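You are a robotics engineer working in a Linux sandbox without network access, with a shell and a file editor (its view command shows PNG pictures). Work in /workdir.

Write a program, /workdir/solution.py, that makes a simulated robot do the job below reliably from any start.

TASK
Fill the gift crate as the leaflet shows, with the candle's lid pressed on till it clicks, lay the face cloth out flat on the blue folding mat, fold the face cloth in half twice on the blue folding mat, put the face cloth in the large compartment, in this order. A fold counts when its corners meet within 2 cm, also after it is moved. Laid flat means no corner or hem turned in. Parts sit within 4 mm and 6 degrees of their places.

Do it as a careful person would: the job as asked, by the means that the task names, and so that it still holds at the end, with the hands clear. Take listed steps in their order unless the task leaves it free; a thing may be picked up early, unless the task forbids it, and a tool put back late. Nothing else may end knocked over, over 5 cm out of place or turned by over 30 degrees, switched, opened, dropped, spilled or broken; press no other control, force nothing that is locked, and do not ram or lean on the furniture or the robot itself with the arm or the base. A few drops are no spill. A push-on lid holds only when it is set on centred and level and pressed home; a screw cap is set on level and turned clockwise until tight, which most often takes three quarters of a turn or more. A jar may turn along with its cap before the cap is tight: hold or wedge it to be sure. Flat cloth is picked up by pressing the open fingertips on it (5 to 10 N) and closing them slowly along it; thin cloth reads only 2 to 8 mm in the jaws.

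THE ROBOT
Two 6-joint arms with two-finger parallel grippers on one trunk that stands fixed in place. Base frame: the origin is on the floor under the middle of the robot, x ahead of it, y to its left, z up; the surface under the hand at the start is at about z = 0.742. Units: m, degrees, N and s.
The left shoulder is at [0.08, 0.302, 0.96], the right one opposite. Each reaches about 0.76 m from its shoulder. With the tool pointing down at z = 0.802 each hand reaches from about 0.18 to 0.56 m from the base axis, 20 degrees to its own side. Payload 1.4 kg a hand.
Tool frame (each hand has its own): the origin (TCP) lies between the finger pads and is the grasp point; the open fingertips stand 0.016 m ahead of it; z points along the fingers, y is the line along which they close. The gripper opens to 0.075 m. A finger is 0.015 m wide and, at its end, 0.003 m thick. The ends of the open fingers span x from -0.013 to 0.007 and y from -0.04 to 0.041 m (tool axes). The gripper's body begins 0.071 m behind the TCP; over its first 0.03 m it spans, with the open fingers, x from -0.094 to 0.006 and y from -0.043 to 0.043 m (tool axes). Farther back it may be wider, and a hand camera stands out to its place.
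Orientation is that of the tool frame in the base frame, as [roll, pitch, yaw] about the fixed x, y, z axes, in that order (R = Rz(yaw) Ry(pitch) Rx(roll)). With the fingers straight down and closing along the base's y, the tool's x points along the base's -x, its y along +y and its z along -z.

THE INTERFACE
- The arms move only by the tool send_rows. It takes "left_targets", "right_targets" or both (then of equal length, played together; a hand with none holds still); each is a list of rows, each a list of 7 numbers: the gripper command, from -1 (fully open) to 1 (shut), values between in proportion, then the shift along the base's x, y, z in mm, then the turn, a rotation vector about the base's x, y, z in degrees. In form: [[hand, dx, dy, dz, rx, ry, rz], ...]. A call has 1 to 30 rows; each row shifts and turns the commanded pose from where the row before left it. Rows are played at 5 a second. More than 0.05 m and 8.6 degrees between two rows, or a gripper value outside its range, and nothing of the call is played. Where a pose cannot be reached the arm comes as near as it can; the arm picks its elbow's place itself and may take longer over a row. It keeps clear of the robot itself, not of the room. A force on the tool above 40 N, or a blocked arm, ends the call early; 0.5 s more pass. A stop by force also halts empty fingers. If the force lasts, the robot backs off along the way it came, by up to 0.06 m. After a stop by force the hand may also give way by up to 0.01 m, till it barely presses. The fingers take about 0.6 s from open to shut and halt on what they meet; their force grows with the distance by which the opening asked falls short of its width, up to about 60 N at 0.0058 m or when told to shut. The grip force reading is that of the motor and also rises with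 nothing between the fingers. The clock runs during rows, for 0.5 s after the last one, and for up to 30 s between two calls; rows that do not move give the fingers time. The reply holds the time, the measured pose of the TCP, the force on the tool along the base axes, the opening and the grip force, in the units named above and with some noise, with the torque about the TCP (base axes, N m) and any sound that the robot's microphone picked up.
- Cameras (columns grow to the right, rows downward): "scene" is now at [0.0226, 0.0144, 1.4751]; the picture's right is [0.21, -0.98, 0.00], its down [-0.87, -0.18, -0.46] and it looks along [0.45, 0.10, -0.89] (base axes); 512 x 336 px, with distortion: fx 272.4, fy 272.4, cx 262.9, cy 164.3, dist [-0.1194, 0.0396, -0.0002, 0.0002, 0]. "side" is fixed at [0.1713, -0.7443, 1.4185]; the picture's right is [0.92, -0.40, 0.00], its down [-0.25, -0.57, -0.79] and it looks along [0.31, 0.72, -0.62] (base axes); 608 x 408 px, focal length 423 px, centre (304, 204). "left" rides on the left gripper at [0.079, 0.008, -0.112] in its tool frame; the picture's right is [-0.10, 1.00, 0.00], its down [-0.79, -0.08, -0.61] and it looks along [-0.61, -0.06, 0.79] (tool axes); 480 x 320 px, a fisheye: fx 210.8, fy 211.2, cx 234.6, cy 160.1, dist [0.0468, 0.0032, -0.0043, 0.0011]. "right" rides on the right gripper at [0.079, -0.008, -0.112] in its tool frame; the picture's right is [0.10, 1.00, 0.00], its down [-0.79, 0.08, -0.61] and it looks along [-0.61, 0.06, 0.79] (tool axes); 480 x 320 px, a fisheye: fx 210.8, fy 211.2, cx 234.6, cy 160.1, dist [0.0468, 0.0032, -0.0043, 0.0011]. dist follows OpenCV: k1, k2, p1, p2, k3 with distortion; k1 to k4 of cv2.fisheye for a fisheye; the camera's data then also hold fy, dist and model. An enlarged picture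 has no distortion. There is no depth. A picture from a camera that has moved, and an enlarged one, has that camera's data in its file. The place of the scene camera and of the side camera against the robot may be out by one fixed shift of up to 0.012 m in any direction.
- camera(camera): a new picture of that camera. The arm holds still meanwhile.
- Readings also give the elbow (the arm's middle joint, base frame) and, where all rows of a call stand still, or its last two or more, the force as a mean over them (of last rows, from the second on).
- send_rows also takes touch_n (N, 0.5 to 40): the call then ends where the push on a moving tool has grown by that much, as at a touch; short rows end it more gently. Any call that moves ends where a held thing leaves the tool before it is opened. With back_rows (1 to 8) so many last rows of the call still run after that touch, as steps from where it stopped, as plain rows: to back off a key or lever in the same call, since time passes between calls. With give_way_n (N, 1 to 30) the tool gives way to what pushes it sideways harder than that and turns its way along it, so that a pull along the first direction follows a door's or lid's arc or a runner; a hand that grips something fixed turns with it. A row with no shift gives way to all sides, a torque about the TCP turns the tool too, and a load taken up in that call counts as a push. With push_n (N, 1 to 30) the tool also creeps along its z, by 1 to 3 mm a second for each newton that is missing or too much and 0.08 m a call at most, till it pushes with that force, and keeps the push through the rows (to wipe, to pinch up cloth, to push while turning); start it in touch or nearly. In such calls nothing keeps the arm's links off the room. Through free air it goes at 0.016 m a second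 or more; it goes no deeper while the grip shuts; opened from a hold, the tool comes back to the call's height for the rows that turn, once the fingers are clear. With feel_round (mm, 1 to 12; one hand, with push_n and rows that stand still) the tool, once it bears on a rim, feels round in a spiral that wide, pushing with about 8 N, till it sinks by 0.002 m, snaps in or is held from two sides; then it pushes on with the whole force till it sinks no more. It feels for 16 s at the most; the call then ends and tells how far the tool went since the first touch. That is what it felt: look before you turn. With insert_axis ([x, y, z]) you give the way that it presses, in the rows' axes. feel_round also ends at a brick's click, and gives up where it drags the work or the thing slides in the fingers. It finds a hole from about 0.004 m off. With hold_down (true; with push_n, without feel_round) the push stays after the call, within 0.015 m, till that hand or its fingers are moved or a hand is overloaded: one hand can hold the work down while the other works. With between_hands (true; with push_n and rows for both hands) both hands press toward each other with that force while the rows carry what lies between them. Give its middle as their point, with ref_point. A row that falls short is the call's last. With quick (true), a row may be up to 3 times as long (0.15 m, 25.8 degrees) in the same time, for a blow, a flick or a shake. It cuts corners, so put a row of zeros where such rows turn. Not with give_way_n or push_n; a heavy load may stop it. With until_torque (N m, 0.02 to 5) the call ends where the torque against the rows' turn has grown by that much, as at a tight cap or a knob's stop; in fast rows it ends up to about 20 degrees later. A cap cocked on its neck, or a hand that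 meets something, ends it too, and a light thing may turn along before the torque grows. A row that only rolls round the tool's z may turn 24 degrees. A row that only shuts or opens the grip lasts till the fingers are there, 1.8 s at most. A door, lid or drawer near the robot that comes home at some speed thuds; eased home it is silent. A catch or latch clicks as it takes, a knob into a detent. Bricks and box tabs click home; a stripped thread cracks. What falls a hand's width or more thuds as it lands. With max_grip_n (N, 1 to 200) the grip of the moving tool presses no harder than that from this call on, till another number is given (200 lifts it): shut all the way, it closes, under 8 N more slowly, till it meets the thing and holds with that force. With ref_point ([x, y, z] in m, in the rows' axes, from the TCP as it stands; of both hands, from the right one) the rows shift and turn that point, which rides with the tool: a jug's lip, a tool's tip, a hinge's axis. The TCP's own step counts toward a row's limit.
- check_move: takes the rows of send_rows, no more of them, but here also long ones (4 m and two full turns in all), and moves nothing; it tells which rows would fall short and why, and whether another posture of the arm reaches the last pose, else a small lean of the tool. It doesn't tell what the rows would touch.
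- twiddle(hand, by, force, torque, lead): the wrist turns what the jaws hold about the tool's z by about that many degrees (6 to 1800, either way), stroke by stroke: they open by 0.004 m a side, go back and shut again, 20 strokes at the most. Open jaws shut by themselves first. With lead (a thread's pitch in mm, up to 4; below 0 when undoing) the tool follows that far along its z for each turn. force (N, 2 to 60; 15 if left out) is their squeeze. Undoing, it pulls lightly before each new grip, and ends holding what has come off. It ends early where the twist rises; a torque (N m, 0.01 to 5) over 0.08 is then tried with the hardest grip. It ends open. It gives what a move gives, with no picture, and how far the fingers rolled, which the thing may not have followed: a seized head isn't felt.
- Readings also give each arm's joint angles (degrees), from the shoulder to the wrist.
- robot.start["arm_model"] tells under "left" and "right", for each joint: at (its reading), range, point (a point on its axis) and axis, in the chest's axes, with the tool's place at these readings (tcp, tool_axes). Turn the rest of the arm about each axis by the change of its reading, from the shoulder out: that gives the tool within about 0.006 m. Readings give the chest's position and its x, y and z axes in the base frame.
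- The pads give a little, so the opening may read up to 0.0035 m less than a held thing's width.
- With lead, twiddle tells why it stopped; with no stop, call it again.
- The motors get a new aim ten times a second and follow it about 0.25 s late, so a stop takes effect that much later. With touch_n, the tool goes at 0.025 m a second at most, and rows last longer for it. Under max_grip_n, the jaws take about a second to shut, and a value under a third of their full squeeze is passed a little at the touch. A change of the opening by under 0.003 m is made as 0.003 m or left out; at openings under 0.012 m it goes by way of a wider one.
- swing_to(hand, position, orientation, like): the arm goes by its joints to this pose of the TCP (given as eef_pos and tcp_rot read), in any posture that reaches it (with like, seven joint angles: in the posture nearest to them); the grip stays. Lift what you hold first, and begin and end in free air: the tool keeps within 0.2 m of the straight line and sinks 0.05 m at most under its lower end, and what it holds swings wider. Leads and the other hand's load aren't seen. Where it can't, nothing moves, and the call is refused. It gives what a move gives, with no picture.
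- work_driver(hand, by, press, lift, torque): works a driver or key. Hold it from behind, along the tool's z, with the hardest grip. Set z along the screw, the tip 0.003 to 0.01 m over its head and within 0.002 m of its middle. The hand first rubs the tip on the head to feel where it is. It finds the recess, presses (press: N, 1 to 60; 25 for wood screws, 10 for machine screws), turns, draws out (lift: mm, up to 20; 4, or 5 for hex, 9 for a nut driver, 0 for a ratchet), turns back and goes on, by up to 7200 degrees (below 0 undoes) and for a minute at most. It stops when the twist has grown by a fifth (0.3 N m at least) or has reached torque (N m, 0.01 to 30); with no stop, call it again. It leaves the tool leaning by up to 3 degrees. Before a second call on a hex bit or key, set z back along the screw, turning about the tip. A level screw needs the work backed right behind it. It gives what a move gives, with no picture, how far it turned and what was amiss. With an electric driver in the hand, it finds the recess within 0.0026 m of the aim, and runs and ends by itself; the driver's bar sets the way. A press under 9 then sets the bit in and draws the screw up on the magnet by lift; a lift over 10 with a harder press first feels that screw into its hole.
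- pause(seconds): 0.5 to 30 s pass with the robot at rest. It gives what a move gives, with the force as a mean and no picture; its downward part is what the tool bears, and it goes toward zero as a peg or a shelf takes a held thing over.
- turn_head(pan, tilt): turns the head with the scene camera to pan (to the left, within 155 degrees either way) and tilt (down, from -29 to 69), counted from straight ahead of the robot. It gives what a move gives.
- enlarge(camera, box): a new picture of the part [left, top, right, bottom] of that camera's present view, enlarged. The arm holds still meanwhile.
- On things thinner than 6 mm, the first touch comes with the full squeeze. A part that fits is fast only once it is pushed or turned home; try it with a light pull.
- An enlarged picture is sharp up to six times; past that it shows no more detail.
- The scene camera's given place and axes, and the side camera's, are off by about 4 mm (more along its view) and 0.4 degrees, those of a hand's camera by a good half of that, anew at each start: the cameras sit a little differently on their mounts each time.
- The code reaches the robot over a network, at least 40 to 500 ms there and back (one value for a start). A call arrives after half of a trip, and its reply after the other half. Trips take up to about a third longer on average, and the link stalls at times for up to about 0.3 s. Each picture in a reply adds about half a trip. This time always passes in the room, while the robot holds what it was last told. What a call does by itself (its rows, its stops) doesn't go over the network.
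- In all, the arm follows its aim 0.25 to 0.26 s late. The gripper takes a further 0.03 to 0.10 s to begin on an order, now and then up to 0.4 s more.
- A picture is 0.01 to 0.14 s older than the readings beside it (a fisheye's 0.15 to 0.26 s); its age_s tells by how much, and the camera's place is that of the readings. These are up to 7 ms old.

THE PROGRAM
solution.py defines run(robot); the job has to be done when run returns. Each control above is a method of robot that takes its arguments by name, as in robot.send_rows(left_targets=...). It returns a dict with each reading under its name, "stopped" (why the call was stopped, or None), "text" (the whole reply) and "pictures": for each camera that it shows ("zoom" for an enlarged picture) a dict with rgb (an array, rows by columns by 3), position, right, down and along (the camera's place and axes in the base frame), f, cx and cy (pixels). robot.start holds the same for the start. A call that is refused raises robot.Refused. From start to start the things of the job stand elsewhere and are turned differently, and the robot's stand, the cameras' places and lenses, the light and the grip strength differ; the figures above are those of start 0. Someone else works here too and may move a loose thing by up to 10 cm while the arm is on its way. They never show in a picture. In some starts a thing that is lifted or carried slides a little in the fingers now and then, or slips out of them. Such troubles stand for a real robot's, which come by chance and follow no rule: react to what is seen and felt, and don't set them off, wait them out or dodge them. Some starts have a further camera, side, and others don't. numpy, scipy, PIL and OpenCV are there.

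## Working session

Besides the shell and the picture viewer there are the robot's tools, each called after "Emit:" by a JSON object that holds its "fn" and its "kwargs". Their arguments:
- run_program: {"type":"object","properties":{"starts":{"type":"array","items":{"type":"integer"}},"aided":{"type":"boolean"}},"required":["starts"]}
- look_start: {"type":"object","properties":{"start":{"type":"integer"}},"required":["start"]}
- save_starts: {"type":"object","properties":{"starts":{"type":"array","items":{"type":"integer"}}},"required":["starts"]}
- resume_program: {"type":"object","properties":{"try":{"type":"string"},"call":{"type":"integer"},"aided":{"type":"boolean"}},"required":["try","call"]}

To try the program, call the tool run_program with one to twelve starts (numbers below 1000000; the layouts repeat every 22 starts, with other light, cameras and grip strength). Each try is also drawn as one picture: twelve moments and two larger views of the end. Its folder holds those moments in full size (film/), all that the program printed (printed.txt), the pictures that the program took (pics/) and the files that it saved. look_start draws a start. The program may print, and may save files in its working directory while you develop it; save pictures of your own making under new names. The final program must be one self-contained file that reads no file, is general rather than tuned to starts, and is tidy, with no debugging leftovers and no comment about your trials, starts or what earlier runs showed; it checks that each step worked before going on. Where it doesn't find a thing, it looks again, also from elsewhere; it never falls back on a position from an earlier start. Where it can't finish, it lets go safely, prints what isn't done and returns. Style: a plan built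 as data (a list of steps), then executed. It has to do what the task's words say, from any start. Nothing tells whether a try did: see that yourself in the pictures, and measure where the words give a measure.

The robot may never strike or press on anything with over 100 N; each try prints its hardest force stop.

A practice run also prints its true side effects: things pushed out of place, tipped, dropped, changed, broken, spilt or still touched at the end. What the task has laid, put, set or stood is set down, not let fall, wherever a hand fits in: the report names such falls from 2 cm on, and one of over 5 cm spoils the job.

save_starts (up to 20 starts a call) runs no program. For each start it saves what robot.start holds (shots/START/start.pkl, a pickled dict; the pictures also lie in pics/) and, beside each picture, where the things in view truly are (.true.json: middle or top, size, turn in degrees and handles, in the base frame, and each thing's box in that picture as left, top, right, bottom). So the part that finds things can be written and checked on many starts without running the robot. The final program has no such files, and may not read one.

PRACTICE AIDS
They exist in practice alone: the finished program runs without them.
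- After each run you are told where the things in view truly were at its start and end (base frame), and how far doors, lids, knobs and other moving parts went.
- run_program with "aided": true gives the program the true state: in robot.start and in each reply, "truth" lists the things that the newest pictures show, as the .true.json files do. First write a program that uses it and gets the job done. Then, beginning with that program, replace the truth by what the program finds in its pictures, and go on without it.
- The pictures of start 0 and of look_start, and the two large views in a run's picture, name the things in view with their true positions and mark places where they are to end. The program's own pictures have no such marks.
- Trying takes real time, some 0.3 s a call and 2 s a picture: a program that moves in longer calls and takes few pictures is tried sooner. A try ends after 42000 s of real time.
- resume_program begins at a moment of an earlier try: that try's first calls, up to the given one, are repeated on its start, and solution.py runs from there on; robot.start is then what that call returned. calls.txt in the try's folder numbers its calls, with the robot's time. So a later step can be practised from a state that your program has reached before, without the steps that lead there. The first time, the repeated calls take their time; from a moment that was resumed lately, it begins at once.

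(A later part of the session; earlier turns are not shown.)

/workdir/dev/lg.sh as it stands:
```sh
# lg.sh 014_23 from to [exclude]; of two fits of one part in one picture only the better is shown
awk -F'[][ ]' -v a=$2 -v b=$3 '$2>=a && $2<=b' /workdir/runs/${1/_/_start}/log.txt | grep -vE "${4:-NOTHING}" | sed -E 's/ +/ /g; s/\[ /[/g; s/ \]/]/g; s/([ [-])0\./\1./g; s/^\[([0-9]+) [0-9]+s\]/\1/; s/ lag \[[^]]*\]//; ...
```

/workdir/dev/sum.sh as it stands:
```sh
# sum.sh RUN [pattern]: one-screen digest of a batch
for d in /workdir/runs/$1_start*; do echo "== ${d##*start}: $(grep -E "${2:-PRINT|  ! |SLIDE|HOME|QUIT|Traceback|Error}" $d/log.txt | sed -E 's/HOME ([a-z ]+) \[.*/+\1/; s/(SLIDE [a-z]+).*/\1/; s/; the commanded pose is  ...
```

```bash
cd /workdir; bash dev/sum.sh 043 'PRINT|  ! |SLIDE|QUIT|Traceback|Error'; cat src/i_cloth.py
```

```text
== 529: [140 231s] ! stopped in row 6 (left hand): the held thing left the tool [] [140 231s] PRINT shower gel: a hand was stopped on its way: stopped in row 6 (left hand): the held thing left the tool [277 466s] ! None ['heard: snap'] [352 599s] PRINT All steps are done. 
== 530: [47 58s] SLIDE insert [214 336s] PRINT bath salts: the bath salts is no longer where it was [283 446s] ! None ['heard: snap'] [372 605s] PRINT All steps are done. 
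== 531: [195 369s] ! stopped in row 5 (left hand): the held thing left the tool [] [195 369s] PRINT bath salts: a hand was stopped on its way: stopped in row 5 (left hand): the held thing left the tool [269 512s] ! None ['heard: snap'] [373 729s] PRINT All steps are done. 
== 532: [52 79s] PRINT insert: the insert is no longer where it was [71 113s] ! stopped in row 4 (right hand): the held thing left the tool [] [71 113s] PRINT insert: a hand was stopped on its way: stopped in row 4 (right hand): the held thing left the tool [300 550s] ! None ['heard: snap'] [376 704s] PRINT All steps are done. 
== 533: [241 376s] ! None ['heard: snap'] [316 511s] PRINT All steps are done. 
== 534: [62 90s] SLIDE insert [239 442s] PRINT lid: the lid is no longer where it was [255 463s] PRINT lid: the lid is no longer where it was [262 477s] PRINT lid: the lid is no longer where it was [269 492s] PRINT lid: the lid is no longer where it was [311 573s] ! None ['heard: snap'] [353 657s] PRINT Could not fold the face cloth in half: the corners of the face cloth do not meet [364 687s] PRINT face cloth: the jaws did not get the layers that they should [374 711s] ! stopped in row 4 (right hand): the held thing left the tool [] [407 783s] ! None ['right hand out of reach, approached as far as the arm can: row 6 (row 6: the arm would meet the other arm; sho [409 785s] ! None ['right hand out of reach, approached as far as the arm can: row 1 (row 1: the arm would meet the other arm; sho [411 787s] ! None ['right hand out of reach, approached as far as the arm can: row 1 (row 1: the arm would meet the other arm; sho [411 787s] PRINT face cloth: out of reach [465 908s] PRINT Could not fold the face cloth in half again: the corners of the face cloth do not meet [517 1031s] PRINT face cloth: the jaws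 did not get the layers that they should [543 1091s] PRINT face cloth: the jaws did not get the layers that they should [554 1111s] PRINT face cloth: the jaws did not get the layers that they should [601 1222s] PRINT Could not lay the face cloth out flat on the mat: the face cloth does not come out flat [626 1287s] PRINT face cloth: the jaws did not get the layers that they should [627 1289s] QUIT 
== 535: [93 115s] PRINT divider: the divider did not go in [127 177s] SLIDE insert [339 573s] ! None ['heard: snap'] [410 716s] PRINT Could not put the face cloth in the large compartment: the face cloth does not lie folded in the large compartmen [517 966s] PRINT Could not fold the face cloth in half: the corners of the face cloth do not meet [529 996s] PRINT face cloth: the jaws did not get the layers that they should [627 1212s] PRINT All steps are done. 
== 536: [163 275s] PRINT candle: the candle is no longer where it was [264 451s] ! None ['heard: snap'] [348 616s] PRINT All steps are done. 
== 537: [64 105s] ! stopped in row 4 (right hand): the held thing left the tool [] [64 105s] PRINT insert: a hand was stopped on its way: stopped in row 4 (right hand): the held thing left the tool [87 156s] ! stopped in row 4 (right hand): the held thing left the tool [] [87 156s] PRINT insert: a hand was stopped on its way: stopped in row 4 (right hand): the held thing left the tool [304 567s] ! None ['heard: snap'] [375 717s] PRINT All steps are done. 
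== 538: [44 64s] SLIDE insert [214 396s] ! stopped in row 8 (right hand): the held thing left the tool ['heard: thud'] [214 396s] PRINT bath salts: a hand was stopped on its way: stopped in row 8 (right hand): the held thing left the tool [288 536s] ! None ['heard: snap'] [359 675s] PRINT All steps are done. 
== 539: [234 437s] ! None ['heard: snap'] [308 601s] PRINT All steps are done. 
== 540: [88 147s] ! stopped in row 8 (right hand): the held thing left the tool [] [88 147s] PRINT lip balm: a hand was stopped on its way: stopped in row 8 (right hand): the held thing left the tool [218 373s] ! stopped in row 12 (right hand): the held thing left the tool ['heard: thud'] [218 373s] PRINT bath salts: a hand was stopped on its way: stopped in row 12 (right hand): the held thing left the tool [297 511s] ! None ['heard: snap'] [367 644s] PRINT All steps are done. 


# ---------------------------------------------------------------- handling the cloth

HOVER = 0.07
PINCH_FORCE = 8
RELEASE_WIDTH = 0.046
TURNS = (0, -15, 15, -30, 30, -45, 45)
FOLD_ERROR = 0.019

# the arc of a fold of so many layers: share of the way, and height
ARCS = {1: ((0.05, 0.03), (0.22, 0.07), (0.5, 0.087), (0.72, 0.064), (0.86, 0.042), (0.95, 0.026), (1, 0.014)),
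        2: ((0.05, 0.03), (0.21, 0.08), (0.47, 0.105), (0.68, 0.095), (0.85, 0.075), (0.936, 0.056), (0.976, 0.038), (1, 0.021))}


@dataclass
class Nip:
    """A pinch: where the outer finger meets the cloth's edge, the way into the cloth, and how much of it is gathered.

    The inner finger stays on its spot, the anchor, while the outer one pushes the edge up into a ridge against it.
    """
    edge: np.ndarray
    inward: np.ndarray
    bite: float
    layers: int = 1

    def __post_init__(self):
        self.thickness = self.layers * CLOTH_THICKNESS
        self.width = self.bite + 0.008
        self.anchor = at_height(self.edge + self.bite * self.inward, MAT_Z)
        self.facing = bearing(-self.inward)
        self.lean = -np.degrees(np.arcsin(self.thickness / self.width))
        self.station = Station(self.anchor - self.width / 2 * self.inward, self.facing, self.lean, (9, 0), self.width)
        self.closing = self.inward * (self.width / 2 - min(self.thickness, 0.011))
        self.least, self.most = {1: 0.001, 2: 0.0032, 4: 0.0069}[self.layers], FULL_OPENING
        self.exact = self.layers < 4

    def stroke(self, points, facing, lean, give=45, haste=1.0):
        """Stations from this pinch through the points, turning on the way to the facing and the lean."""
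        way = np.cumsum(norm(np.diff([self.anchor] + points, axis=0)))
        return [self.station] + [Station(point, self.facing + min(1, 2 * share) * wrap(facing - self.facing),
                                         self.lean + min(1, haste * share) * (lean - self.lean), (30 / self.layers, give))
                                 for point, share in zip(points, way / way[-1])]


class Ridge(Nip):
    """A pinch with both fingers on the cloth, which meet at the anchor and raise a ridge in its upper layers."""

    def __post_init__(self):
        super().__post_init__()
        self.width, self.lean, self.closing, self.exact = 0.032, 0.0, 0 * UP, False
        self.anchor = at_height(self.anchor, self.edge[2] - CLOTH_THICKNESS / 2)
        self.station = Station(self.anchor, self.facing, 0.0, (9, 0), self.width)
        self.most = 0.0058


def corner_nip(corner, turn, bite=0.036, kind=Nip, layers=1):
    """A pinch on the corner that closes along its diagonal, or turned from that by up to 45 degrees."""
    hem = about(UP, 135 * np.sign(turn)) @ corner.outward
    return kind(corner.point + bite * abs(turn) / 81 * hem, about(UP, turn) @ -corner.outward, bite * (1 - abs(turn) / 270), layers)


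def side_nip(outline, hand, distance, bite, layers):
    """A pinch on the left or right edge of the folded cloth, at that distance from its far end."""
    quad = outline.quad()
    far = quad["far", hand].point
    along = unit(far - quad["near", hand].point)
    return Nip(outline.nearest(far - distance * along), SIDE[hand] * np.cross(along, UP), bite, layers)


def folding(nip, onto, lean, lead, drag=0 * UP):
    """Stations that carry the pinched edge over in an arc and lay it on the one opposite, with a lead for what springs back.

    The whole cloth may first be dragged some way.
    """
    arc = ((0, 0.012),) * bool(drag.any()) + ARCS[nip.layers]
    points = [nip.anchor + drag + share * (onto.anchor + lead - nip.anchor) + height * UP for share, height in arc]
    return nip.stroke(points, bearing(onto.inward), lean, 30, 1.4)


@dataclass
class Stroke:
    """What one hand does with the cloth: its pinch, the same pinch where the edge is to lie, and its poses on the way there.

    After that it opens and draws off. The cloth comes along by the drag before it is folded.
    """
    cost: float
    arm: Arm
    nip: Nip
    onto: Nip
    poses: list
    after: list
    drag: np.ndarray

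    def shift(self, offset):
        self.poses, self.after = ([pose.shifted(offset) for pose in poses] for poses in (self.poses, self.after))


def feasible(strokes):
    return max((stroke.cost for stroke in strokes), default=np.inf) < np.inf


def cheapest(strokes):
    """The cheapest of the strokes, or the first that is easy."""
    best = None
    for stroke in strokes:
        best = stroke if best is None or stroke.cost < best.cost else best
        if best.cost < 1.2:
            break
    return best


def hand_gap(strokes):
    """How near the two hands come to each other, as the robot reckons it."""
    return hand_gaps({s.arm.hand: stack([s.arm.chain.forward(s.arm.joints_for(pose)[0]) for pose in s.poses]) for s in strokes}).min()


def both_hands(stroke):
    """Of the strokes that each hand can make with its pinch turned this way or that, the cheapest two that leave room."""
    stroke = cache(stroke)
    best = [cheapest(stroke(hand, turn) for turn in TURNS[:5]) for hand in HANDS]
    if not feasible(best) or hand_gap(best) > 0.037:
        return best
    pairs = filter(feasible, product(*([stroke(hand, turn) for turn in TURNS] for hand in HANDS)))
    return next((pair for pair in sorted(pairs, key=lambda pair: pair[0].cost + pair[1].cost) if hand_gap(pair) > 0.045), [])


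class Folder:
    """Spreads, folds and stows the face cloth."""

    def __init__(self, bench):
        self.bench, self.rig, self.arms = bench, bench.rig, bench.arms
        self.crate = bench.parts["crate"]
        self.outline, self.near_misses, self.balked = None, 0, False

    def spread(self):
        self.look(1)
        self.near_misses = 0
        for bite in (0.036, 0.05, 0.064):
            if self.lies_in(2):
                self.rework(self.by_top_corners(bite))
        for _ in range(4):
            if self.lay_out():
                return
            self.shake_out()
        raise Failed("the face cloth does not come out flat")

    def lay_out(self):
        """Lays the cloth out by the ends of a hem for as long as that opens it; returns whether it has come out flat."""
        for _ in range(6):
            if self.lies_in(1) and feasible(self.first_fold()):
                return True
            self.near_misses += self.outline.openness > 0.9
            strokes = [] if self.is_stowed() or self.lies_in(4) else self.by_tip() or self.by_two_corners()
            if not feasible(strokes) or self.rework(strokes) and len(strokes) == 2 and self.outline.openness < 0.6:
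                break
        return self.lies_in(1)

    def shake_out(self):
        """Opens a cloth that shows no hem.

        Trailed by a corner, it ends in the opposite one. Laid down by these two, it makes a triangle with the others at its tip.
        """
        for kind in (Ridge, Nip, Nip):
            self.rework(self.by_one_corner(kind))
            if self.outline.longest_way()[1] > 1.2 * CLOTH_SIDE:
                break
        if self.outline.longest_way()[1] > 1.1 * CLOTH_SIDE and not self.by_tip():
            self.rework(self.by_diagonal())

    def rework(self, strokes):
        """Carries the strokes out if there is a way, and looks again; returns whether they went through."""
        done = feasible(strokes) and self.perform(strokes)
        self.look(1)
        return done

    def fold(self, layers):
        """Folds the cloth, which lies in so many layers, in half."""
        for _ in range(4):
            self.perform(self.first_fold() if layers == 1 else self.second_fold(), onto_itself=True)
            self.look(2 * layers)
            if self.is_folded(2 * layers):
                return
            if not self.is_folded(layers):
                break
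        raise Failed("the corners of the face cloth do not meet")

    def stow(self):
        for _ in range(4):
            self.perform(self.stowing())
            self.look(4)
            if self.is_stowed() and self.outline.fold_error(4) < FOLD_ERROR + 0.003:
                return
            if not self.lies_in(4):
                break
        raise Failed("the face cloth does not lie folded in the large compartment")

    def look(self, layers):
        """Takes the cloth's outline from the head, with the hands out of the way."""
        self.bench.fixtures["heap"].pose = None
        self.bench.find(self.crate)
        z = MAT_Z + layers * CLOTH_THICKNESS / 2
        for pan in (0, 35, -35):
            try:
                view = self.rig.turn_head(pan, HEAD_TILT) if pan else self.rig.look("scene")
                places = view.on_plane(np.dstack(np.indices(view.size[::-1])[::-1]), z)
                rough = Outline(view, z, view.mask("cloth") & (norm(places - self.bench.mat.p) < 0.75))
                self.outline = Outline(self.rig.look("scene", rough.points, 0.03), z)
                return
            except Failed:
                continue
            finally:
                if pan:
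                    self.rig.turn_head(0, HEAD_TILT)
        raise Failed("the face cloth is not to be seen")

    def lies_in(self, layers):
        """Whether the cloth lies on the mat in so many flat layers. Each lay leaves its corners a little more pleated."""
        outline, corners = self.outline, self.outline.quad().values()
        beyond = (np.abs(self.bench.mat.local(outline.points)[:, :2]) - MAT_HALF).max()
        if layers == 1:
            return (outline.measures(1, 1, 0.022) and beyond < 0.003 and outline.top().openness > outline.openness - 0.06
                    and max(corner.flaw for corner in corners) < 2.5 + 0.5 * min(self.near_misses, 3))
        return beyond < 0.05 and (outline.measures(0.5, 1, 0.024) if layers == 2 else outline.measures(0.52, 0.52, 0.03))

    def is_folded(self, layers):
        return self.lies_in(layers) and (layers == 1 or self.outline.fold_error(layers) < FOLD_ERROR)

    def is_stowed(self):
        beyond = np.abs(self.crate.pose.local(self.outline.points)[:, :2] - COMPARTMENT[:2]).max()
        return beyond < 0.115 and 0.17 < self.outline.openness < 0.33

    def by_two_corners(self):
        """The strokes that lay the cloth out by two corners, or first bring one of these within reach."""
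        for corners, over in self.hems():
            strokes = both_hands(partial(self.laying, corners, over, ()))
< truncated lines 250-268 >
...2 * norm(quad["near", hand].point - quad["far", hand].point) + 0.01 - CLOTH_SIDE for hand in HANDS)
        corners = {hand: quad["near", hand] for hand in HANDS}
        return both_hands(partial(self.laying, corners, True, HANDS, bite=bite + np.clip(0.7 * overhang, 0, 0.016)))

    def by_one_corner(self, kind):
        """The stroke that hangs the cloth from one corner and trails it from the left toward the crate, as far as it can."""
        outline, mat = self.outline.top() if kind is Ridge else self.outline, self.bench.mat
        corners = sorted(outline.corners, key=lambda corner: min(corner.flaw, 4) - 20 * corner.point @ direction(115))
        last = -0.09 - mat.p[1] / 2
        ways = (list(mat([(-0.05, last + length, 0.37), (-0.05, last + 0.45 * length, 0.13), (-0.05, last, 0.007)]))
                for length in (0.42, 0.25, 0.1))
        strokes = (self.trailing(corner, [at_height(corner.point, MAT_Z + 0.15)] + way, kind) for way in ways for corner in corners[:2])
        return next(([stroke] for stroke in strokes if stroke.cost < np.inf), [])

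    def by_diagonal(self):
        """The strokes that lift the cloth by its two ends and draw it over the mat, with the other corners trailing."""
        way, length = self.outline.longest_way()

        def stroke(hand, turn):
            side = SIDE[hand]
            nip, y = corner_nip(self.outline.outermost(side * way), turn), 0.05 + side * (length / 2 - 0.036)
            lay = list(self.bench.mat([(x, y, z) for x, z in ((-0.13, 0.29), (-0.15, 0.25), (-0.08, 0.17), (0.02, 0.06), (0.07, 0.011))]))
            return self.plan(hand, nip, nip.stroke([nip.anchor + 0.04 * UP] + lay, 90 * side + turn, 0), cost=abs(turn) / 30)

        return both_hands(stroke)

    def by_tip(self):
        """The strokes that lay a triangle out by the upper corner at its tip and by one of its ends."""
        triangle = self.outline.triangle()
        hems = [(triangle[1:], "left"), (triangle[:2], "right")] if triangle else []
        for (left, right), on_top in hems:
            gap = left.point - right.point
            over = np.cross(gap, self.outline.middle - right.point)[2] < 0
            strokes = both_hands(partial(self.laying, {"left": left, "right": right}, over, [on_top])) if gap[1] > 0.12 else []
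            if feasible(strokes):
                return strokes
        return []

    def hems(self):
        """Pairs of sharp corners that may be the ends of one hem, best first.

        Each comes as a corner for each hand, and whether the cloth turns over when it is laid out by them.
        """
        corners, hems = self.outline.corners, []
        for i, first in enumerate(corners):
            between = np.inf
            for second in corners[i + 1:] + corners[:i]:
                flaw, gap = max(first.flaw, second.flaw), second.point - first.point
                if (flaw < min(2.5, between - 0.3) and 0.13 < norm(gap) < 1.07 * CLOTH_SIDE and abs(gap[1]) > 0.08
                        and np.cross(gap, self.outline.middle - first.point)[2] > 0):
                    over = gap[1] < 0
                    # what a fold or a lay has left undone has its free corners at the near end
                    rank = first.flaw + second.flaw - 3 * abs(gap[1]) + over * (0.4 if self.outline.openness > 0.9 else -0.4)
                    hems.append((rank, dict(zip(HANDS, (first, second) if over else (second, first))), over))
                between = min(between, second.flaw)
        hems = [hem[1:] for hem in sorted(hems, key=lambda hem: hem[0])[:3]]
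        if self.outline.openness > 0.8:
            hems += [({hand: self.outline.quad()[end, hand] for hand in HANDS}, end == "near") for end in ENDS]
        return hems

    def plan(self, hand, nip, stations, onto=None, cost=0.0, drag=0 * UP):
        last, outward = stations[-1], -onto.inward if onto else 0 * UP
        after = [replace(last, point=last.point + off, width=RELEASE_WIDTH) for off in (0, 0.02 * outward + 0.015 * UP)]
        effort, poses = plan_stroke(self.arms[hand], stations + after, self.bench.things())
        return Stroke(cost + effort, self.arms[hand], nip, onto, poses[:len(stations)], poses[len(stations):], drag)

    def laying(self, corners, over, on_top, hand, turn, bite=0.036):
        """The stroke that hangs the cloth from a hand's corner over the mat's near edge and draws it to the far one.

        The hands listed in `on_top` take their corner off other layers.
        """
        mat, side = self.bench.mat, SIDE[hand]
        far = CLOTH_SIDE / 2 + 0.002 - 0.012 * over - 0.16 * max(0, mat.p[0] - self.arms["right"].errors[9] - 0.44)
        place = Corner(mat((far, side * (CLOTH_SIDE / 2 + 0.006) - 0.004, 0)), mat.R @ unit((1, side, 0)), 0)
        nip, end = corner_nip(corners[hand], turn, bite, Ridge if hand in on_top else Nip), corner_nip(place, -turn if over else turn, bite)
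        x, y, _ = mat.local(end.anchor)
        lay = list(mat([(-0.13, y, 0.3), (-0.17, y, 0.29), (-0.165, y, 0.25), (-0.11, y, 0.19),
                        (0, y, 0.1), (x - 0.03, y, 0.035), (x, y, CLOTH_THICKNESS + 0.007)]))
        lift = [nip.anchor + 0.04 * UP, at_height(0.6 * nip.anchor + 0.4 * lay[0], MAT_Z + 0.2)]
        return self.plan(hand, nip, nip.stroke(lift + lay, end.facing + 180 * over, 30 * over), end, abs(turn) / 15)

    def trailing(self, corner, points, kind=Nip):
        """The stroke of either hand that lifts the corner and trails it through the points."""
        way = unit(at_height(points[-1] - points[-2], 0))

        def stroke(hand, turn):
            nip = corner_nip(corner, turn, kind=kind)
            facing = nip.facing + np.clip(wrap(bearing(way) + turn - nip.facing), -45, 45)
            return self.plan(hand, nip, nip.stroke([nip.anchor + 0.02 * UP] + points, facing, 0), cost=abs(turn) / 45)

        return cheapest(stroke(hand, turn) for turn in TURNS for hand in HANDS)

    def first_fold(self):
        """The strokes that lay the far corners on the near ones, after drawing these far enough from the trunk for a hand.

        They aim a little to the left, since the second fold pushes its inner layer out. They stop short if the pinches
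        are askew, since the hem then curls under and unrolls when it is let go.
        """
        quad = self.outline.quad()
        lacking = np.clip(TRUNK_X + self.arms["right"].errors[9] + 0.145 - quad["near", "left"].point[0], 0, 0.11)

        def stroke(drag, short, hand, turn):
            nip, onto = corner_nip(quad["far", hand], turn, 0.019), corner_nip(quad["near", hand], -turn, 0.019)
            lead = (short - 0.013 - 0.004 * SIDE[hand], 0.0068 + 0.0008 * SIDE[hand], 0)
            return self.plan(hand, nip, folding(nip, onto, 30, lead, drag), onto, abs(turn) / 10, drag)

        for drag in (lacking * EX, lacking / 2 * EX, 0 * EX):
            strokes = both_hands(partial(stroke, drag, 0.0))
            if feasible(strokes) or not drag.any():
                break
        askew = sum(abs(wrap(s.nip.facing - bearing(quad["far", s.arm.hand].outward))) for s in strokes)
        return both_hands(partial(stroke, drag, 0.0005 * min(askew, 30))) if askew > 1 else strokes

    def second_fold(self):
        """The stroke that lays the right end on the left one. It is the high part of its arc that decides where the crease forms."""
        onto, nip = (side_nip(self.outline, hand, 0.084, 0.025, 2) for hand in HANDS)

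        def stroke(hand, tilt):
            arc = folding(nip, onto, 40, (0.003 + 0.004 * SIDE[hand], 0.0062, 0))
            stations = [replace(station, tilt=(tilt, 12)) for station in arc]
            return self.plan(hand, nip, stations, onto, ((tilt - 17) / 35) ** 2 + 0.5 * (hand == "right"))

        return [min((stroke(hand, tilt) for hand in HANDS for tilt in (17, 25, 32, 40)), key=lambda stroke: stroke.cost)]

    def stowing(self):
        """The stroke that holds the four corners together, hangs the cloth into the large compartment and draws it flat."""
        crate, corner = self.crate.pose, self.outline.quad()["near", "left"]
        slope = ((-0.053, 0.2), (-0.053, 0.155), (-0.028, 0.1), (0.007, 0.057), (0.029, 0.04), (0.033, 0.027))
        lay = list(crate([COMPARTMENT + (0.003 - out, 0.003 + out, z) for out, z in slope]))

        def stroke(hand, turn):
            nip = corner_nip(corner, turn, 0.056, layers=4)
            lift = [nip.anchor + 0.05 * UP, nip.anchor + 0.2 * UP + 0.08 * nip.inward, at_height((nip.anchor + lay[0]) / 2, MAT_Z + 0.235)]
            return self.plan(hand, nip, nip.stroke(lift + lay, crate.yaw + 137 + turn, 0, 25), cost=abs(turn) / 5)

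        return [cheapest(stroke(hand, turn) for turn in TURNS[:6] for hand in HANDS[::-1])]

    def perform(self, strokes, onto_itself=False):
        """Carries the strokes out as far as they go and leaves the hands clear; returns whether they went through."""
        if not feasible(strokes):
            raise Failed("there is no way to take the face cloth as it lies")
        try:
            self.pinch(strokes)
            self.carry(strokes, onto_itself)
            if onto_itself:
                self.line_up(strokes)
            self.let_go(strokes)
            return True
        except Failed as failure:
            print(f"face cloth: {failure}")
            return False
        finally:
            self.free_hands()

    def pinch(self, strokes):
        """Finds the edge anew from each hand, presses the open fingertips on it and closes them slowly.

        Right after a pinch that was given up, it goes by the head's new look alone if need be, and takes spare layers too.
        """
        rig, picky, self.balked = self.rig, not self.balked, True
        self.bench.travel({s.arm.hand: s.poses[0].raised(HOVER) for s in strokes},
                          {s.arm.hand: s.nip.width for s in strokes}, ease=4)
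        tools = {}
        for s in strokes:
            rig.come_to_rest(s.arm)
            stretch = self.outline.stretch(s.nip.edge, s.nip.inward, 0.045)
            shift = self.outline.shift_in(rig.look(s.arm.hand), stretch, 0.012 if s.nip.exact else 0.02)
            if shift is None and picky:
                raise Failed("it is no longer where it was")
            tools[s.arm.hand] = s.poses[0] if shift is None else s.poses[0].shifted(shift * s.nip.exact)
        self.bear_down(tools)
        shut = {s.arm.hand: s.arm.aim.shifted(s.nip.closing) for s in strokes}
        felt = [np.clip(s.arm.pose(TIP)[2] - s.poses[0](TIP)[2], -0.004, 0.004) for s in strokes]
        if rig.move(shut, rows=6, widths=dict.fromkeys(shut, 0.0), rest=1):
            rig.grip(dict.fromkeys(shut, 0.0))
        if not all(s.nip.least < s.arm.opening < (s.nip.most if picky else FULL_OPENING) for s in strokes):
            rig.move({hand: tool.raised(0.005) for hand, tool in tools.items()}, rows=3,
                     widths={s.arm.hand: s.nip.width for s in strokes})
            raise Failed("the jaws did not get the layers that they should")
        self.balked = False
        for s, height in zip(strokes, felt):
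            s.shift(height * UP)
            s.poses[0] = s.arm.pose.raised(0.005)

    def bear_down(self, tools):
        """Lowers the open fingertips to these poses, and on till they press.

        An arm is stiffer the nearer its hand is. Each step ends downward, so that the joints' friction stays the same.
        """
        arms = {hand: self.arms[hand] for hand in tools}
        idle = {hand: arm.force[2] for hand, arm in arms.items()}
        give = {hand: norm((tools[hand].p - arm.chain.base)[:2]) ** 2 / 300 for hand, arm in arms.items()}
        ways = {hand: [tool.raised(0.015), tool.raised(0.003 + 0.018 * abs(tool.R[2, 1]) - PINCH_FORCE * give[hand])]
                for hand, tool in tools.items()}
        if self.rig.move(ways, 0.1, 2, rest=2, max_grip_n=200):
            raise Failed("a hand was stopped on its way to it")
        for _ in range(4):
            missing = {hand: PINCH_FORCE + idle[hand] - arm.force[2] for hand, arm in arms.items()}
            rises = {hand: np.clip(-lack * give[hand], -0.006, 0.004) for hand, lack in missing.items() if not -4.5 < lack < 2.5}
            if not rises:
                break
            self.rig.move({hand: [arms[hand].aim.raised(rise + extra * (rise > 0)) for extra in (0.004, 0)]
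                           for hand, rise in rises.items()}, rest=2)

    def carry(self, strokes, onto_itself):
        """Takes the hands through their poses.

        If the cloth slips from one of them, the other still lays it down; a fold that is not nearly done it takes back.
        """
        stopped = self.rig.move({s.arm.hand: s.poses[1:len(s.poses) - 2 * s.nip.layers * onto_itself] for s in strokes}, 0.15, ease=3)
        if not stopped:
            return
        self.rig.call("pause", seconds=0.5)
        if any(s.arm.opening > 0.001 for s in strokes):
            reached = np.argmin([norm(pose.p - strokes[0].arm.pose.p) for pose in strokes[0].poses[:-1]])
            back = onto_itself and reached < len(strokes[0].poses) - 4
            self.rig.move({s.arm.hand: s.poses[reached::-1] if back else s.poses[reached + 1:] for s in strokes}, 0.15, ease=2)
        raise Failed(stopped)

    def line_up(self, strokes):
        """Lays the corners where the hands now see the lower ones, which the pinch and the carrying have shifted."""
        self.rig.call("pause", seconds=0.5)
        for s in strokes:
            stretch = self.outline.stretch(s.onto.edge, s.onto.inward, 0.028)
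            shift = self.outline.shift_in(self.rig.look(s.arm.hand), stretch, 0.024, s.drag)
            if shift is not None:
                s.shift(shift)
        self.rig.move({s.arm.hand: s.poses[-2 * s.nip.layers:] for s in strokes}, 0.08, ease=3)

    def let_go(self, strokes):
        opened, off = ({s.arm.hand: s.after[i] for s in strokes} for i in (0, 1))
        self.rig.move(opened, rows=3, rest=3, widths=dict.fromkeys(opened, RELEASE_WIDTH))
        self.rig.move({hand: [pose, pose.raised(0.035)] for hand, pose in off.items()}, 0.08)

    def free_hands(self):
        """Lowers what cloth is still held, opens the jaws and lifts the hands clear."""
        rig = self.rig
        holding = {hand: arm.aim.at_height(MAT_Z + 0.07) for hand, arm in self.arms.items()
                   if arm.width == 0 and arm.opening > 0.001 and arm.pose.p[2] > MAT_Z + 0.09}
        if holding:
            rig.move(holding, 0.12)
        shut = {hand: RELEASE_WIDTH for hand, arm in self.arms.items() if arm.width == 0}
        if shut:
            rig.grip(shut)
        low = {hand: arm.aim.at_height(MAT_Z + 0.11) for hand, arm in self.arms.items() if arm.aim.p[2] < MAT_Z + 0.1}
        if len(low) == 2:
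            low["left"] = low["left"].shifted(0.05 * EY)
        if low:
            rig.move(low, 0.15)
        for arm in self.arms.values():
            rig.take_bearings(arm)
```

```bash
cd /workdir && cat dev/story.py; python3 dev/story.py 043 533 534 535 | cut -c1-260
```

```text
"""story.py RUN: each performed stroke and what came of it"""
import re,glob,sys,numpy as np
def nums(s): return [float(x) for x in re.findall(r'-?\d+\.?\d*',s)]
for d in sorted(glob.glob('/workdir/runs/%s_start*'%sys.argv[1])):
    if sys.argv[2:] and d.split('start')[1] not in sys.argv[2:]: continue
    out=[];last='';step='';order=None;k=-1;did=False
    for l in open(d+'/log.txt'):
        l=re.sub(r'^\[\d+ \d+s\] *','',l).strip()
        if l.startswith(('FOLD','STOW','SPREAD')): step=last={'FO':'F'+l[-1],'ST':'ST','SP':''}[l[:2]]
        if l.startswith('by_'): last=l.split()[0][3:].replace('_corners','').replace('_corner','').replace('top_','')+('R' if 'Ridge' in l else '')
        if l.startswith('PERFORM'): did=last+('1' if last=='two' and '|' not in l else '')
        if l.startswith('PRINT'): t=l[6:]; out.append('!'+next((b for a,b in(('layers','jaws'),('no longer','moved'),('no way','noway'),('do not meet',''),('not lie folded',''),('All steps','DONE'),('left the','slip'),('flat','notflat')) if a in t),t[-30:]))
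        if l.startswith('fold_error'): out.append('e%.0f'%nums(l)[0])
        if l.startswith('FORCED'): out.append('X')
        if l.startswith('CLOTH look'):
            k+=1; c=np.reshape(nums(l.split('top')[0]),(4,3)); op=nums(l)[-1]; f=lambda v:'(%d,%d)'%tuple(v[:2])
            if op>.85: order=[np.argmax(c[:,:2]@u) for u in((-1,1),(1,1),(1,-1),(-1,-1))]
            if did in('F1','F2','ST','half') and order:
                c=c[order]; out.append('%d%s'%(k,did)+(f(c[1]-c[0])+f(c[2]-c[3]) if op>.4 else ''.join(f(x-c[0]) for x in c[1:])))
            elif did: out.append('%d%s:%d'%(k,did,100*op))
            did=False; last=step
    print(d[-3:],' '.join(out).replace(' ! ',' ')); print()
533 1two:98 2F1(-2,-5)(-6,2) e6 3F2(-1,-4)(-13,4)(-15,-14) e16 4ST(4,1)(-5,5)(-14,-14) e21 !DONE

534 !moved !moved !moved !moved 1two:100 2F1(-23,-2)(-19,5) e20 !jaws 4top:53 5top:50 6two:76 !face cloth: out of reach 7two:76 8two:100 9F1(-18,-4)(-22,-2) e14 10F2(-19,-5)(-13,13)(0,-14) e31 12oneR:39 13one:48 14diagonal:62 !jaws 15oneR:63 16diagonal:61 !jaw

535 !der: the divider did not go in 1two:100 2F1(-3,2)(-4,10) e10 3F2(-2,4)(-6,9)(-11,2) e10 4ST(-1,7)(-2,7)(-9,0) e71 6oneR:40 7one:45 8one:48 9diagonal:53 10tip:93 11two:100 12F1(-10,2)(-16,17) e19 !jaws 14top:49 15top:75 16two:75 17two:100 18F1(-8,-1)(-9,12
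```

```bash
cd /workdir && bash dev/lg.sh 043_534 236 290 | grep -E 'lid|PICK|PRINT' | grep -v spot | awk '{k=$1; if(c[k]++<3)print}' | head -50; sed -n '248,272p' src/i_cloth.py
```

```text
237 PACK lid
237 PICK lid left hd 0 tilt 45 -> hd -40 tilt 45 tip [4.6  4] w .039200000000000006 final False
239 lid q .09 [4.8 -.3 -2.3] .1° err [12.6 83.6 -1.9] lean .1/0
239 PRINT lid: the lid is no longer where it was
243 FIND lid
244 lid q .02 [3.6 4 .2] .0° err [11.4 87.8 .6] lean .0/0
245 lid q .28 [2.1 -.5 -.3] .0° err [-104.5 -501 54.6] lean .0/0
252 lid q .77 [5 1.5 -5.5] 6.3° err [-10.3 -3 11.1] lean 95.6/0
252 lid q .58 [3 2 -3.8] 4.5° err [-44.8 -12.7 49.7] lean 89.6/0
252 lid q .53 [3.2 -.2 -6.5] 8.9° err [-31.4 -10.8 32.1] lean 116.2/0
253 lid q .77 [4.6 1.5 -5.1] 6.6° err [-10.7 -3.1 11.5] lean 95.5/0
253 lid q .66 [-.8 -1.7 1.6] 4.9° err [-48.6 -16.4 55.2] lean 89.3/0
253 lid q .50 [-4.1 -1 2.4] 8.7° err [-38.7 -11.6 40.9] lean 102.8/0
255 lid q .29 [-3.2 -3.3 3.7] 2.2° err [-15.4 -7 16.9] lean 96.3/0
255 PRINT lid: the lid is no longer where it was
259 FIND lid
260 lid q .78 [1 .2 -.7] .1° err [-11.3 -3.4 12.5] lean 95.1/0
260 PICK lid left hd 17 tilt 45 -> hd -42 tilt 50 tip [6.5  6.5] w .039200000000000006 final False
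262 lid q .29 [2.2 -.9 -2.1] .7° err [-9.1 -4.3 10.4] lean 94.4/0
262 PRINT lid: the lid is no longer where it was
266 FIND lid
267 lid q .78 [.4 .2 -.5] .6° err [-10.9 -3.2 12] lean 95.1/0
267 PICK lid left hd 17 tilt 40 -> hd -42 tilt 45 tip [6.5  4] w .039200000000000006 final False
269 lid q .25 [5.3 .3 -2.8] 1.3° err [-5.6 -2.9 9.2] lean 95.0/0
269 PRINT lid: the lid is no longer where it was
273 FIND lid
274 lid q .79 [.4 .1 -.5] .8° err [-10.4 -3.1 11.5] lean 95.1/0
275 lid q .26 [2.3 -.6 -.3] .0° err [-104.2 -501.1 54.3] lean .0/0
282 lid q .79 [5.1 1.5 -5.5] 6.2° err [-10.3 -3 11] lean 95.5/0
282 lid q .58 [2.9 2 -3.5] 1.8° err [-44.9 -12.6 50.1] lean 89.6/0
282 lid q .49 [-.7 -1.5 -2] 13.3° err [-35.4 -12 36.6] lean 115.0/0
283 lid q .84 [-1.1 -.3 1.4] 2.3° err [-4.5 -1.2 4.8] lean 2.3/0
283 lid q .63 [-.3 -1.1 .9] 3.9° err [-36.2 -12.1 41.3] lean 3.9/0
283 lid q .59 [2 .2 -1.9] 18.9° err [-20.8 -6.8 23.6] lean 1.5/0
284 lid q .66 [-11.2 -2.9 -2.7] 3.6° err [91.8 -243.5 13.8] lean 87.0/0
284 lid q .80 [-1 -2 -1.3] 8.3° err [63.6 -240.7 52.1] lean 92.4/0
284 lid q .75 [-1.1 -1.7 3.1] 17.7° err [79.1 -241.1 41.6] lean 91.9/0
286 lid q .84 [1 .1 -.6] .5° err [-1 -.3 1.2] lean 2.8/0
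290 lid q .81 [-1.6 1.5 -] 1.2° err [-4 -.9 3.5] lean 1.5/3
290 lid q .79 [-2.1 1.8 .1] 1.3° err [-4.5 -.7 3.6] lean 1.6/3
            if worst.cost < np.inf:
                return strokes
        return []

    def by_top_corners(self, bite):
        """The strokes that undo the first fold. Their pinches keep off the lower layer's edge, which would come along."""
        quad = self.outline.top().quad()
        overhang = max(2 * norm(quad["near", hand].point - quad["far", hand].point) + 0.01 - CLOTH_SIDE for hand in HANDS)
        corners = {hand: quad["near", hand] for hand in HANDS}
        return both_hands(partial(self.laying, corners, True, HANDS, bite=bite + np.clip(0.7 * overhang, 0, 0.016)))

    def by_one_corner(self, kind):
        """The stroke that hangs the cloth from one corner and trails it from the left toward the crate, as far as it can."""
        outline, mat = self.outline.top() if kind is Ridge else self.outline, self.bench.mat
        corners = sorted(outline.corners, key=lambda corner: min(corner.flaw, 4) - 20 * corner.point @ direction(115))
        last = -0.09 - mat.p[1] / 2
        ways = (list(mat([(-0.05, last + length, 0.37), (-0.05, last + 0.45 * length, 0.13), (-0.05, last, 0.007)]))
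                for length in (0.42, 0.25, 0.1))
        strokes = (self.trailing(corner, [at_height(corner.point, MAT_Z + 0.15)] + way, kind) for way in ways for corner in corners[:2])
        return next(([stroke] for stroke in strokes if stroke.cost < np.inf), [])

    def by_diagonal(self):
        """The strokes that lift the cloth by its two ends and draw it over the mat, with the other corners trailing."""
        way, length = self.outline.longest_way()
```

```bash
cd /workdir && python3 dev/story.py 043 | cut -c1-600; grep -nE 'FOLD|PERFORM|shift|pinched|carried|lined|released|CLOTH look|quad|fold_error' runs/043_start534/log.txt | sed -n '1,26p' | cut -c1-250
```

```text
529 !slip 1two:100 2F1(-3,2)(-8,10) e8 3F2(-3,2)(-1,0)(3,-7) e11 4ST(4,14)(5,10)(3,0) e17 !DONE

530 !moved 1two1:55 2two:100 3F1(2,-2)(-8,8) e7 4F2(1,-1)(-2,-3)(0,-10) e6 5ST(6,5)(-1,3)(-2,-4) e12 !DONE

531 !slip 1two1:50 2two1:97 3two:99 4F1(-13,-3)(-5,6) e4 5F2(-13,-2)(-6,1)(-2,-10) e13 6ST(-5,5)(0,5)(-4,-6) e14 !DONE

532 !moved !slip 1two:100 2F1(-1,2)(-1,4) e4 3F2(0,0)(0,6)(0,-8) e14 4ST(7,6)(6,9)(-4,-2) e15 !DONE

533 1two:98 2F1(-2,-5)(-6,2) e6 3F2(-1,-4)(-13,4)(-15,-14) e16 4ST(4,1)(-5,5)(-14,-14) e21 !DONE

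534 !moved !moved !moved !moved 1two:100 2F1(-23,-2)(-19,5) e20 !jaws 4top:53 5top:50 6two:76 !face cloth: out of reach 7two:76 8two:100 9F1(-18,-4)(-22,-2) e14 10F2(-19,-5)(-13,13)(0,-14) e31 12oneR:39 13one:48 14diagonal:62 !jaws 15oneR:63 16diagonal:61 !jaws 17oneR:62 !jaws 18diagonal:62 19oneR:32 20one:56 21diagonal:48 !notflat 23tip:57 !jaws

535 !der: the divider did not go in 1two:100 2F1(-3,2)(-4,10) e10 3F2(-2,4)(-6,9)(-11,2) e10 4ST(-1,7)(-2,7)(-9,0) e71 6oneR:40 7one:45 8one:48 9diagonal:53 10tip:93 11two:100 12F1(-10,2)(-16,17) e19 !jaws 14top:49 15top:75 16two:75 17two:100 18F1(-8,-1)(-9,12) e13 19F2(-6,-4)(-2,3)(5,-11) e15 20ST(2,11)(2,15)(0,-1) e12 !DONE

536 !moved 1two1:52 2two:100 3F1(1,1)(-6,8) e8 4F2(2,2)(6,7)(6,1) e12 5ST(9,12)(9,12)(8,6) e13 !DONE

537 !slip !slip 1two:100 2F1(0,1)(-6,10) e9 3F2(1,4)(0,8)(1,5) e10 4ST(5,11)(2,8)(2,6) e10 !DONE

538 !slip 1two:99 2F1(-12,-3)(-16,4) e11 3F2(-12,-2)(-14,-1)(0,-13) e16 4ST(-11,9)(-14,10)(-7,-3) e17 !DONE

539 1two:100 2F1(5,3)(-3,9) e12 3F2(5,3)(2,7)(3,-4) e12 4ST(12,7)(12,10)(4,0) e16 !DONE

540 !slip !slip 1two:100 2F1(-10,0)(-12,8) e13 3F2(-10,0)(-10,2)(-2,-11) e13 4ST(0,5)(2,5)(-1,-9) e15 !DONE

639:[320 579s]  CLOTH look [[-69, 336, 1], [-160, 304, 1], [-171, 157, 1], [-11, 313, 2]] top 58 open 0.31
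640:[320 579s]   quad [[-122, 404], [-170, 158], [-68, 186], [-41, 350]] area 0.32 corners [(-11, 314, 0.3), (-108, 407, 2.3), (-170, 158, 0.1), (-65, 190, 2.9)]
643:[320 579s] PERFORM l 0.8 [-47, 308] 16/-5/2 > [106, 115, 11] 44/0/25 | r 1.7 [-143, 182] -147/-5/-20 > [106, -123, 11] -45/0/32
646:[322 590s]   shift [-2, 2]
647:[323 590s]   shift [-1, 3]
648:[327 599s]   pinched l o 7.1 F [3. 0. 4.] tip [-36, 313, 0] | r o 2.4 F [-3. -5.  9.] tip [-170, 174, 8]
649:[329 609s]   carried l o 6.7 F [-4.  1.  1.] tip [104, 113, 10] | r o 2.0 F [-5. -2.  0.] tip [106, -121, 16]
650:[331 613s]   released l o 45.6 F [-1. -1. -2.] tip [121, 129, 60] | r o 45.5 F [ 0. -0. -2.] tip [122, -136, 72]
653:[336 619s]  CLOTH look [[-143, 154, 3], [-160, -123, 4], [111, -136, 10], [126, 127, 11]] top 11 open 1.0
654:[336 619s]   quad [[-141, 154], [-158, -122], [114, -135], [131, 128]] area 1.00 corners [(131, 128, 0.1), (-141, 154, 0.1), (-158, -122, 0.2), (114, -135, 0.1)]
655:[336 619s] FOLD 1
657:[336 619s] PERFORM l 2.1 [116, 116] 49/-8/32 > [-146, 147, 15] -29/20/2 | r 1.7 [102, -120] -57/-8/32 > [-153, -103, 15] 31/29/10
660:[338 632s]   shift [1, -1]
661:[339 632s]   shift [1, 2]
662:[341 637s]   pinched l o 2.4 F [4. 1. 3.] tip [124, 118, 4] | r o 2.1 F [-0. -2.  2.] tip [111, -119, 3]
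663:[342 643s]   carried l o 2.2 F [ 2. -1. -1.] tip [-112, 140, 45] | r o 2.0 F [ 1.  2. -1.] tip [-117, -102, 46]
664:[344 644s]   shift [4, 5]
665:[345 644s]   shift [4, 6]
666:[346 647s]   lined l o 2.2 F [ 0. -1.  3.] tip [-141, 148, 18] | r o 2.0 F [1. 1. 1.] tip [-149, -93, 17]
667:[348 651s]   released l o 46.1 F [-0.  0. -2.] tip [-153, 167, 75] | r o 46.1 F [-1. -0. -1.] tip [-161, -109, 78]
670:[353 657s]  CLOTH look [[-152, 162, 3], [-154, -113, 3], [-173, -108, 3], [-175, 160, 1]] top 17 open 0.53
671:[353 657s]   quad [[-174, 159], [-173, -107], [-27, -114], [-30, 166]] area 0.52 corners [(-29, 165, 0.6), (-175, 159, 0.4), (-173, -106, 0.1), (-26, -114, 0.0)]
672:[353 657s]   fold_error 20.2
679:[357 660s]  CLOTH look [[-152, 162, 3], [-154, -113, 3], [-173, -108, 3], [-175, 160, 1]] top 17 open 0.53
680:[357 660s]   quad [[-174, 160], [-172, -106], [-26, -115], [-27, 165]] area 0.53 corners [(-27, 165, 0.3), (-174, 159, 0.1), (-172, -106, 0.1), (-26, -115, 0.0)]
682:[357 660s] PERFORM l 3.6 [-129, 126] 173/0/10 > [75, 109, 12] -155/14/32 | r 3.6 [-128, -76] -169/0/17 > [75, -117, 11] 154/0/32
```

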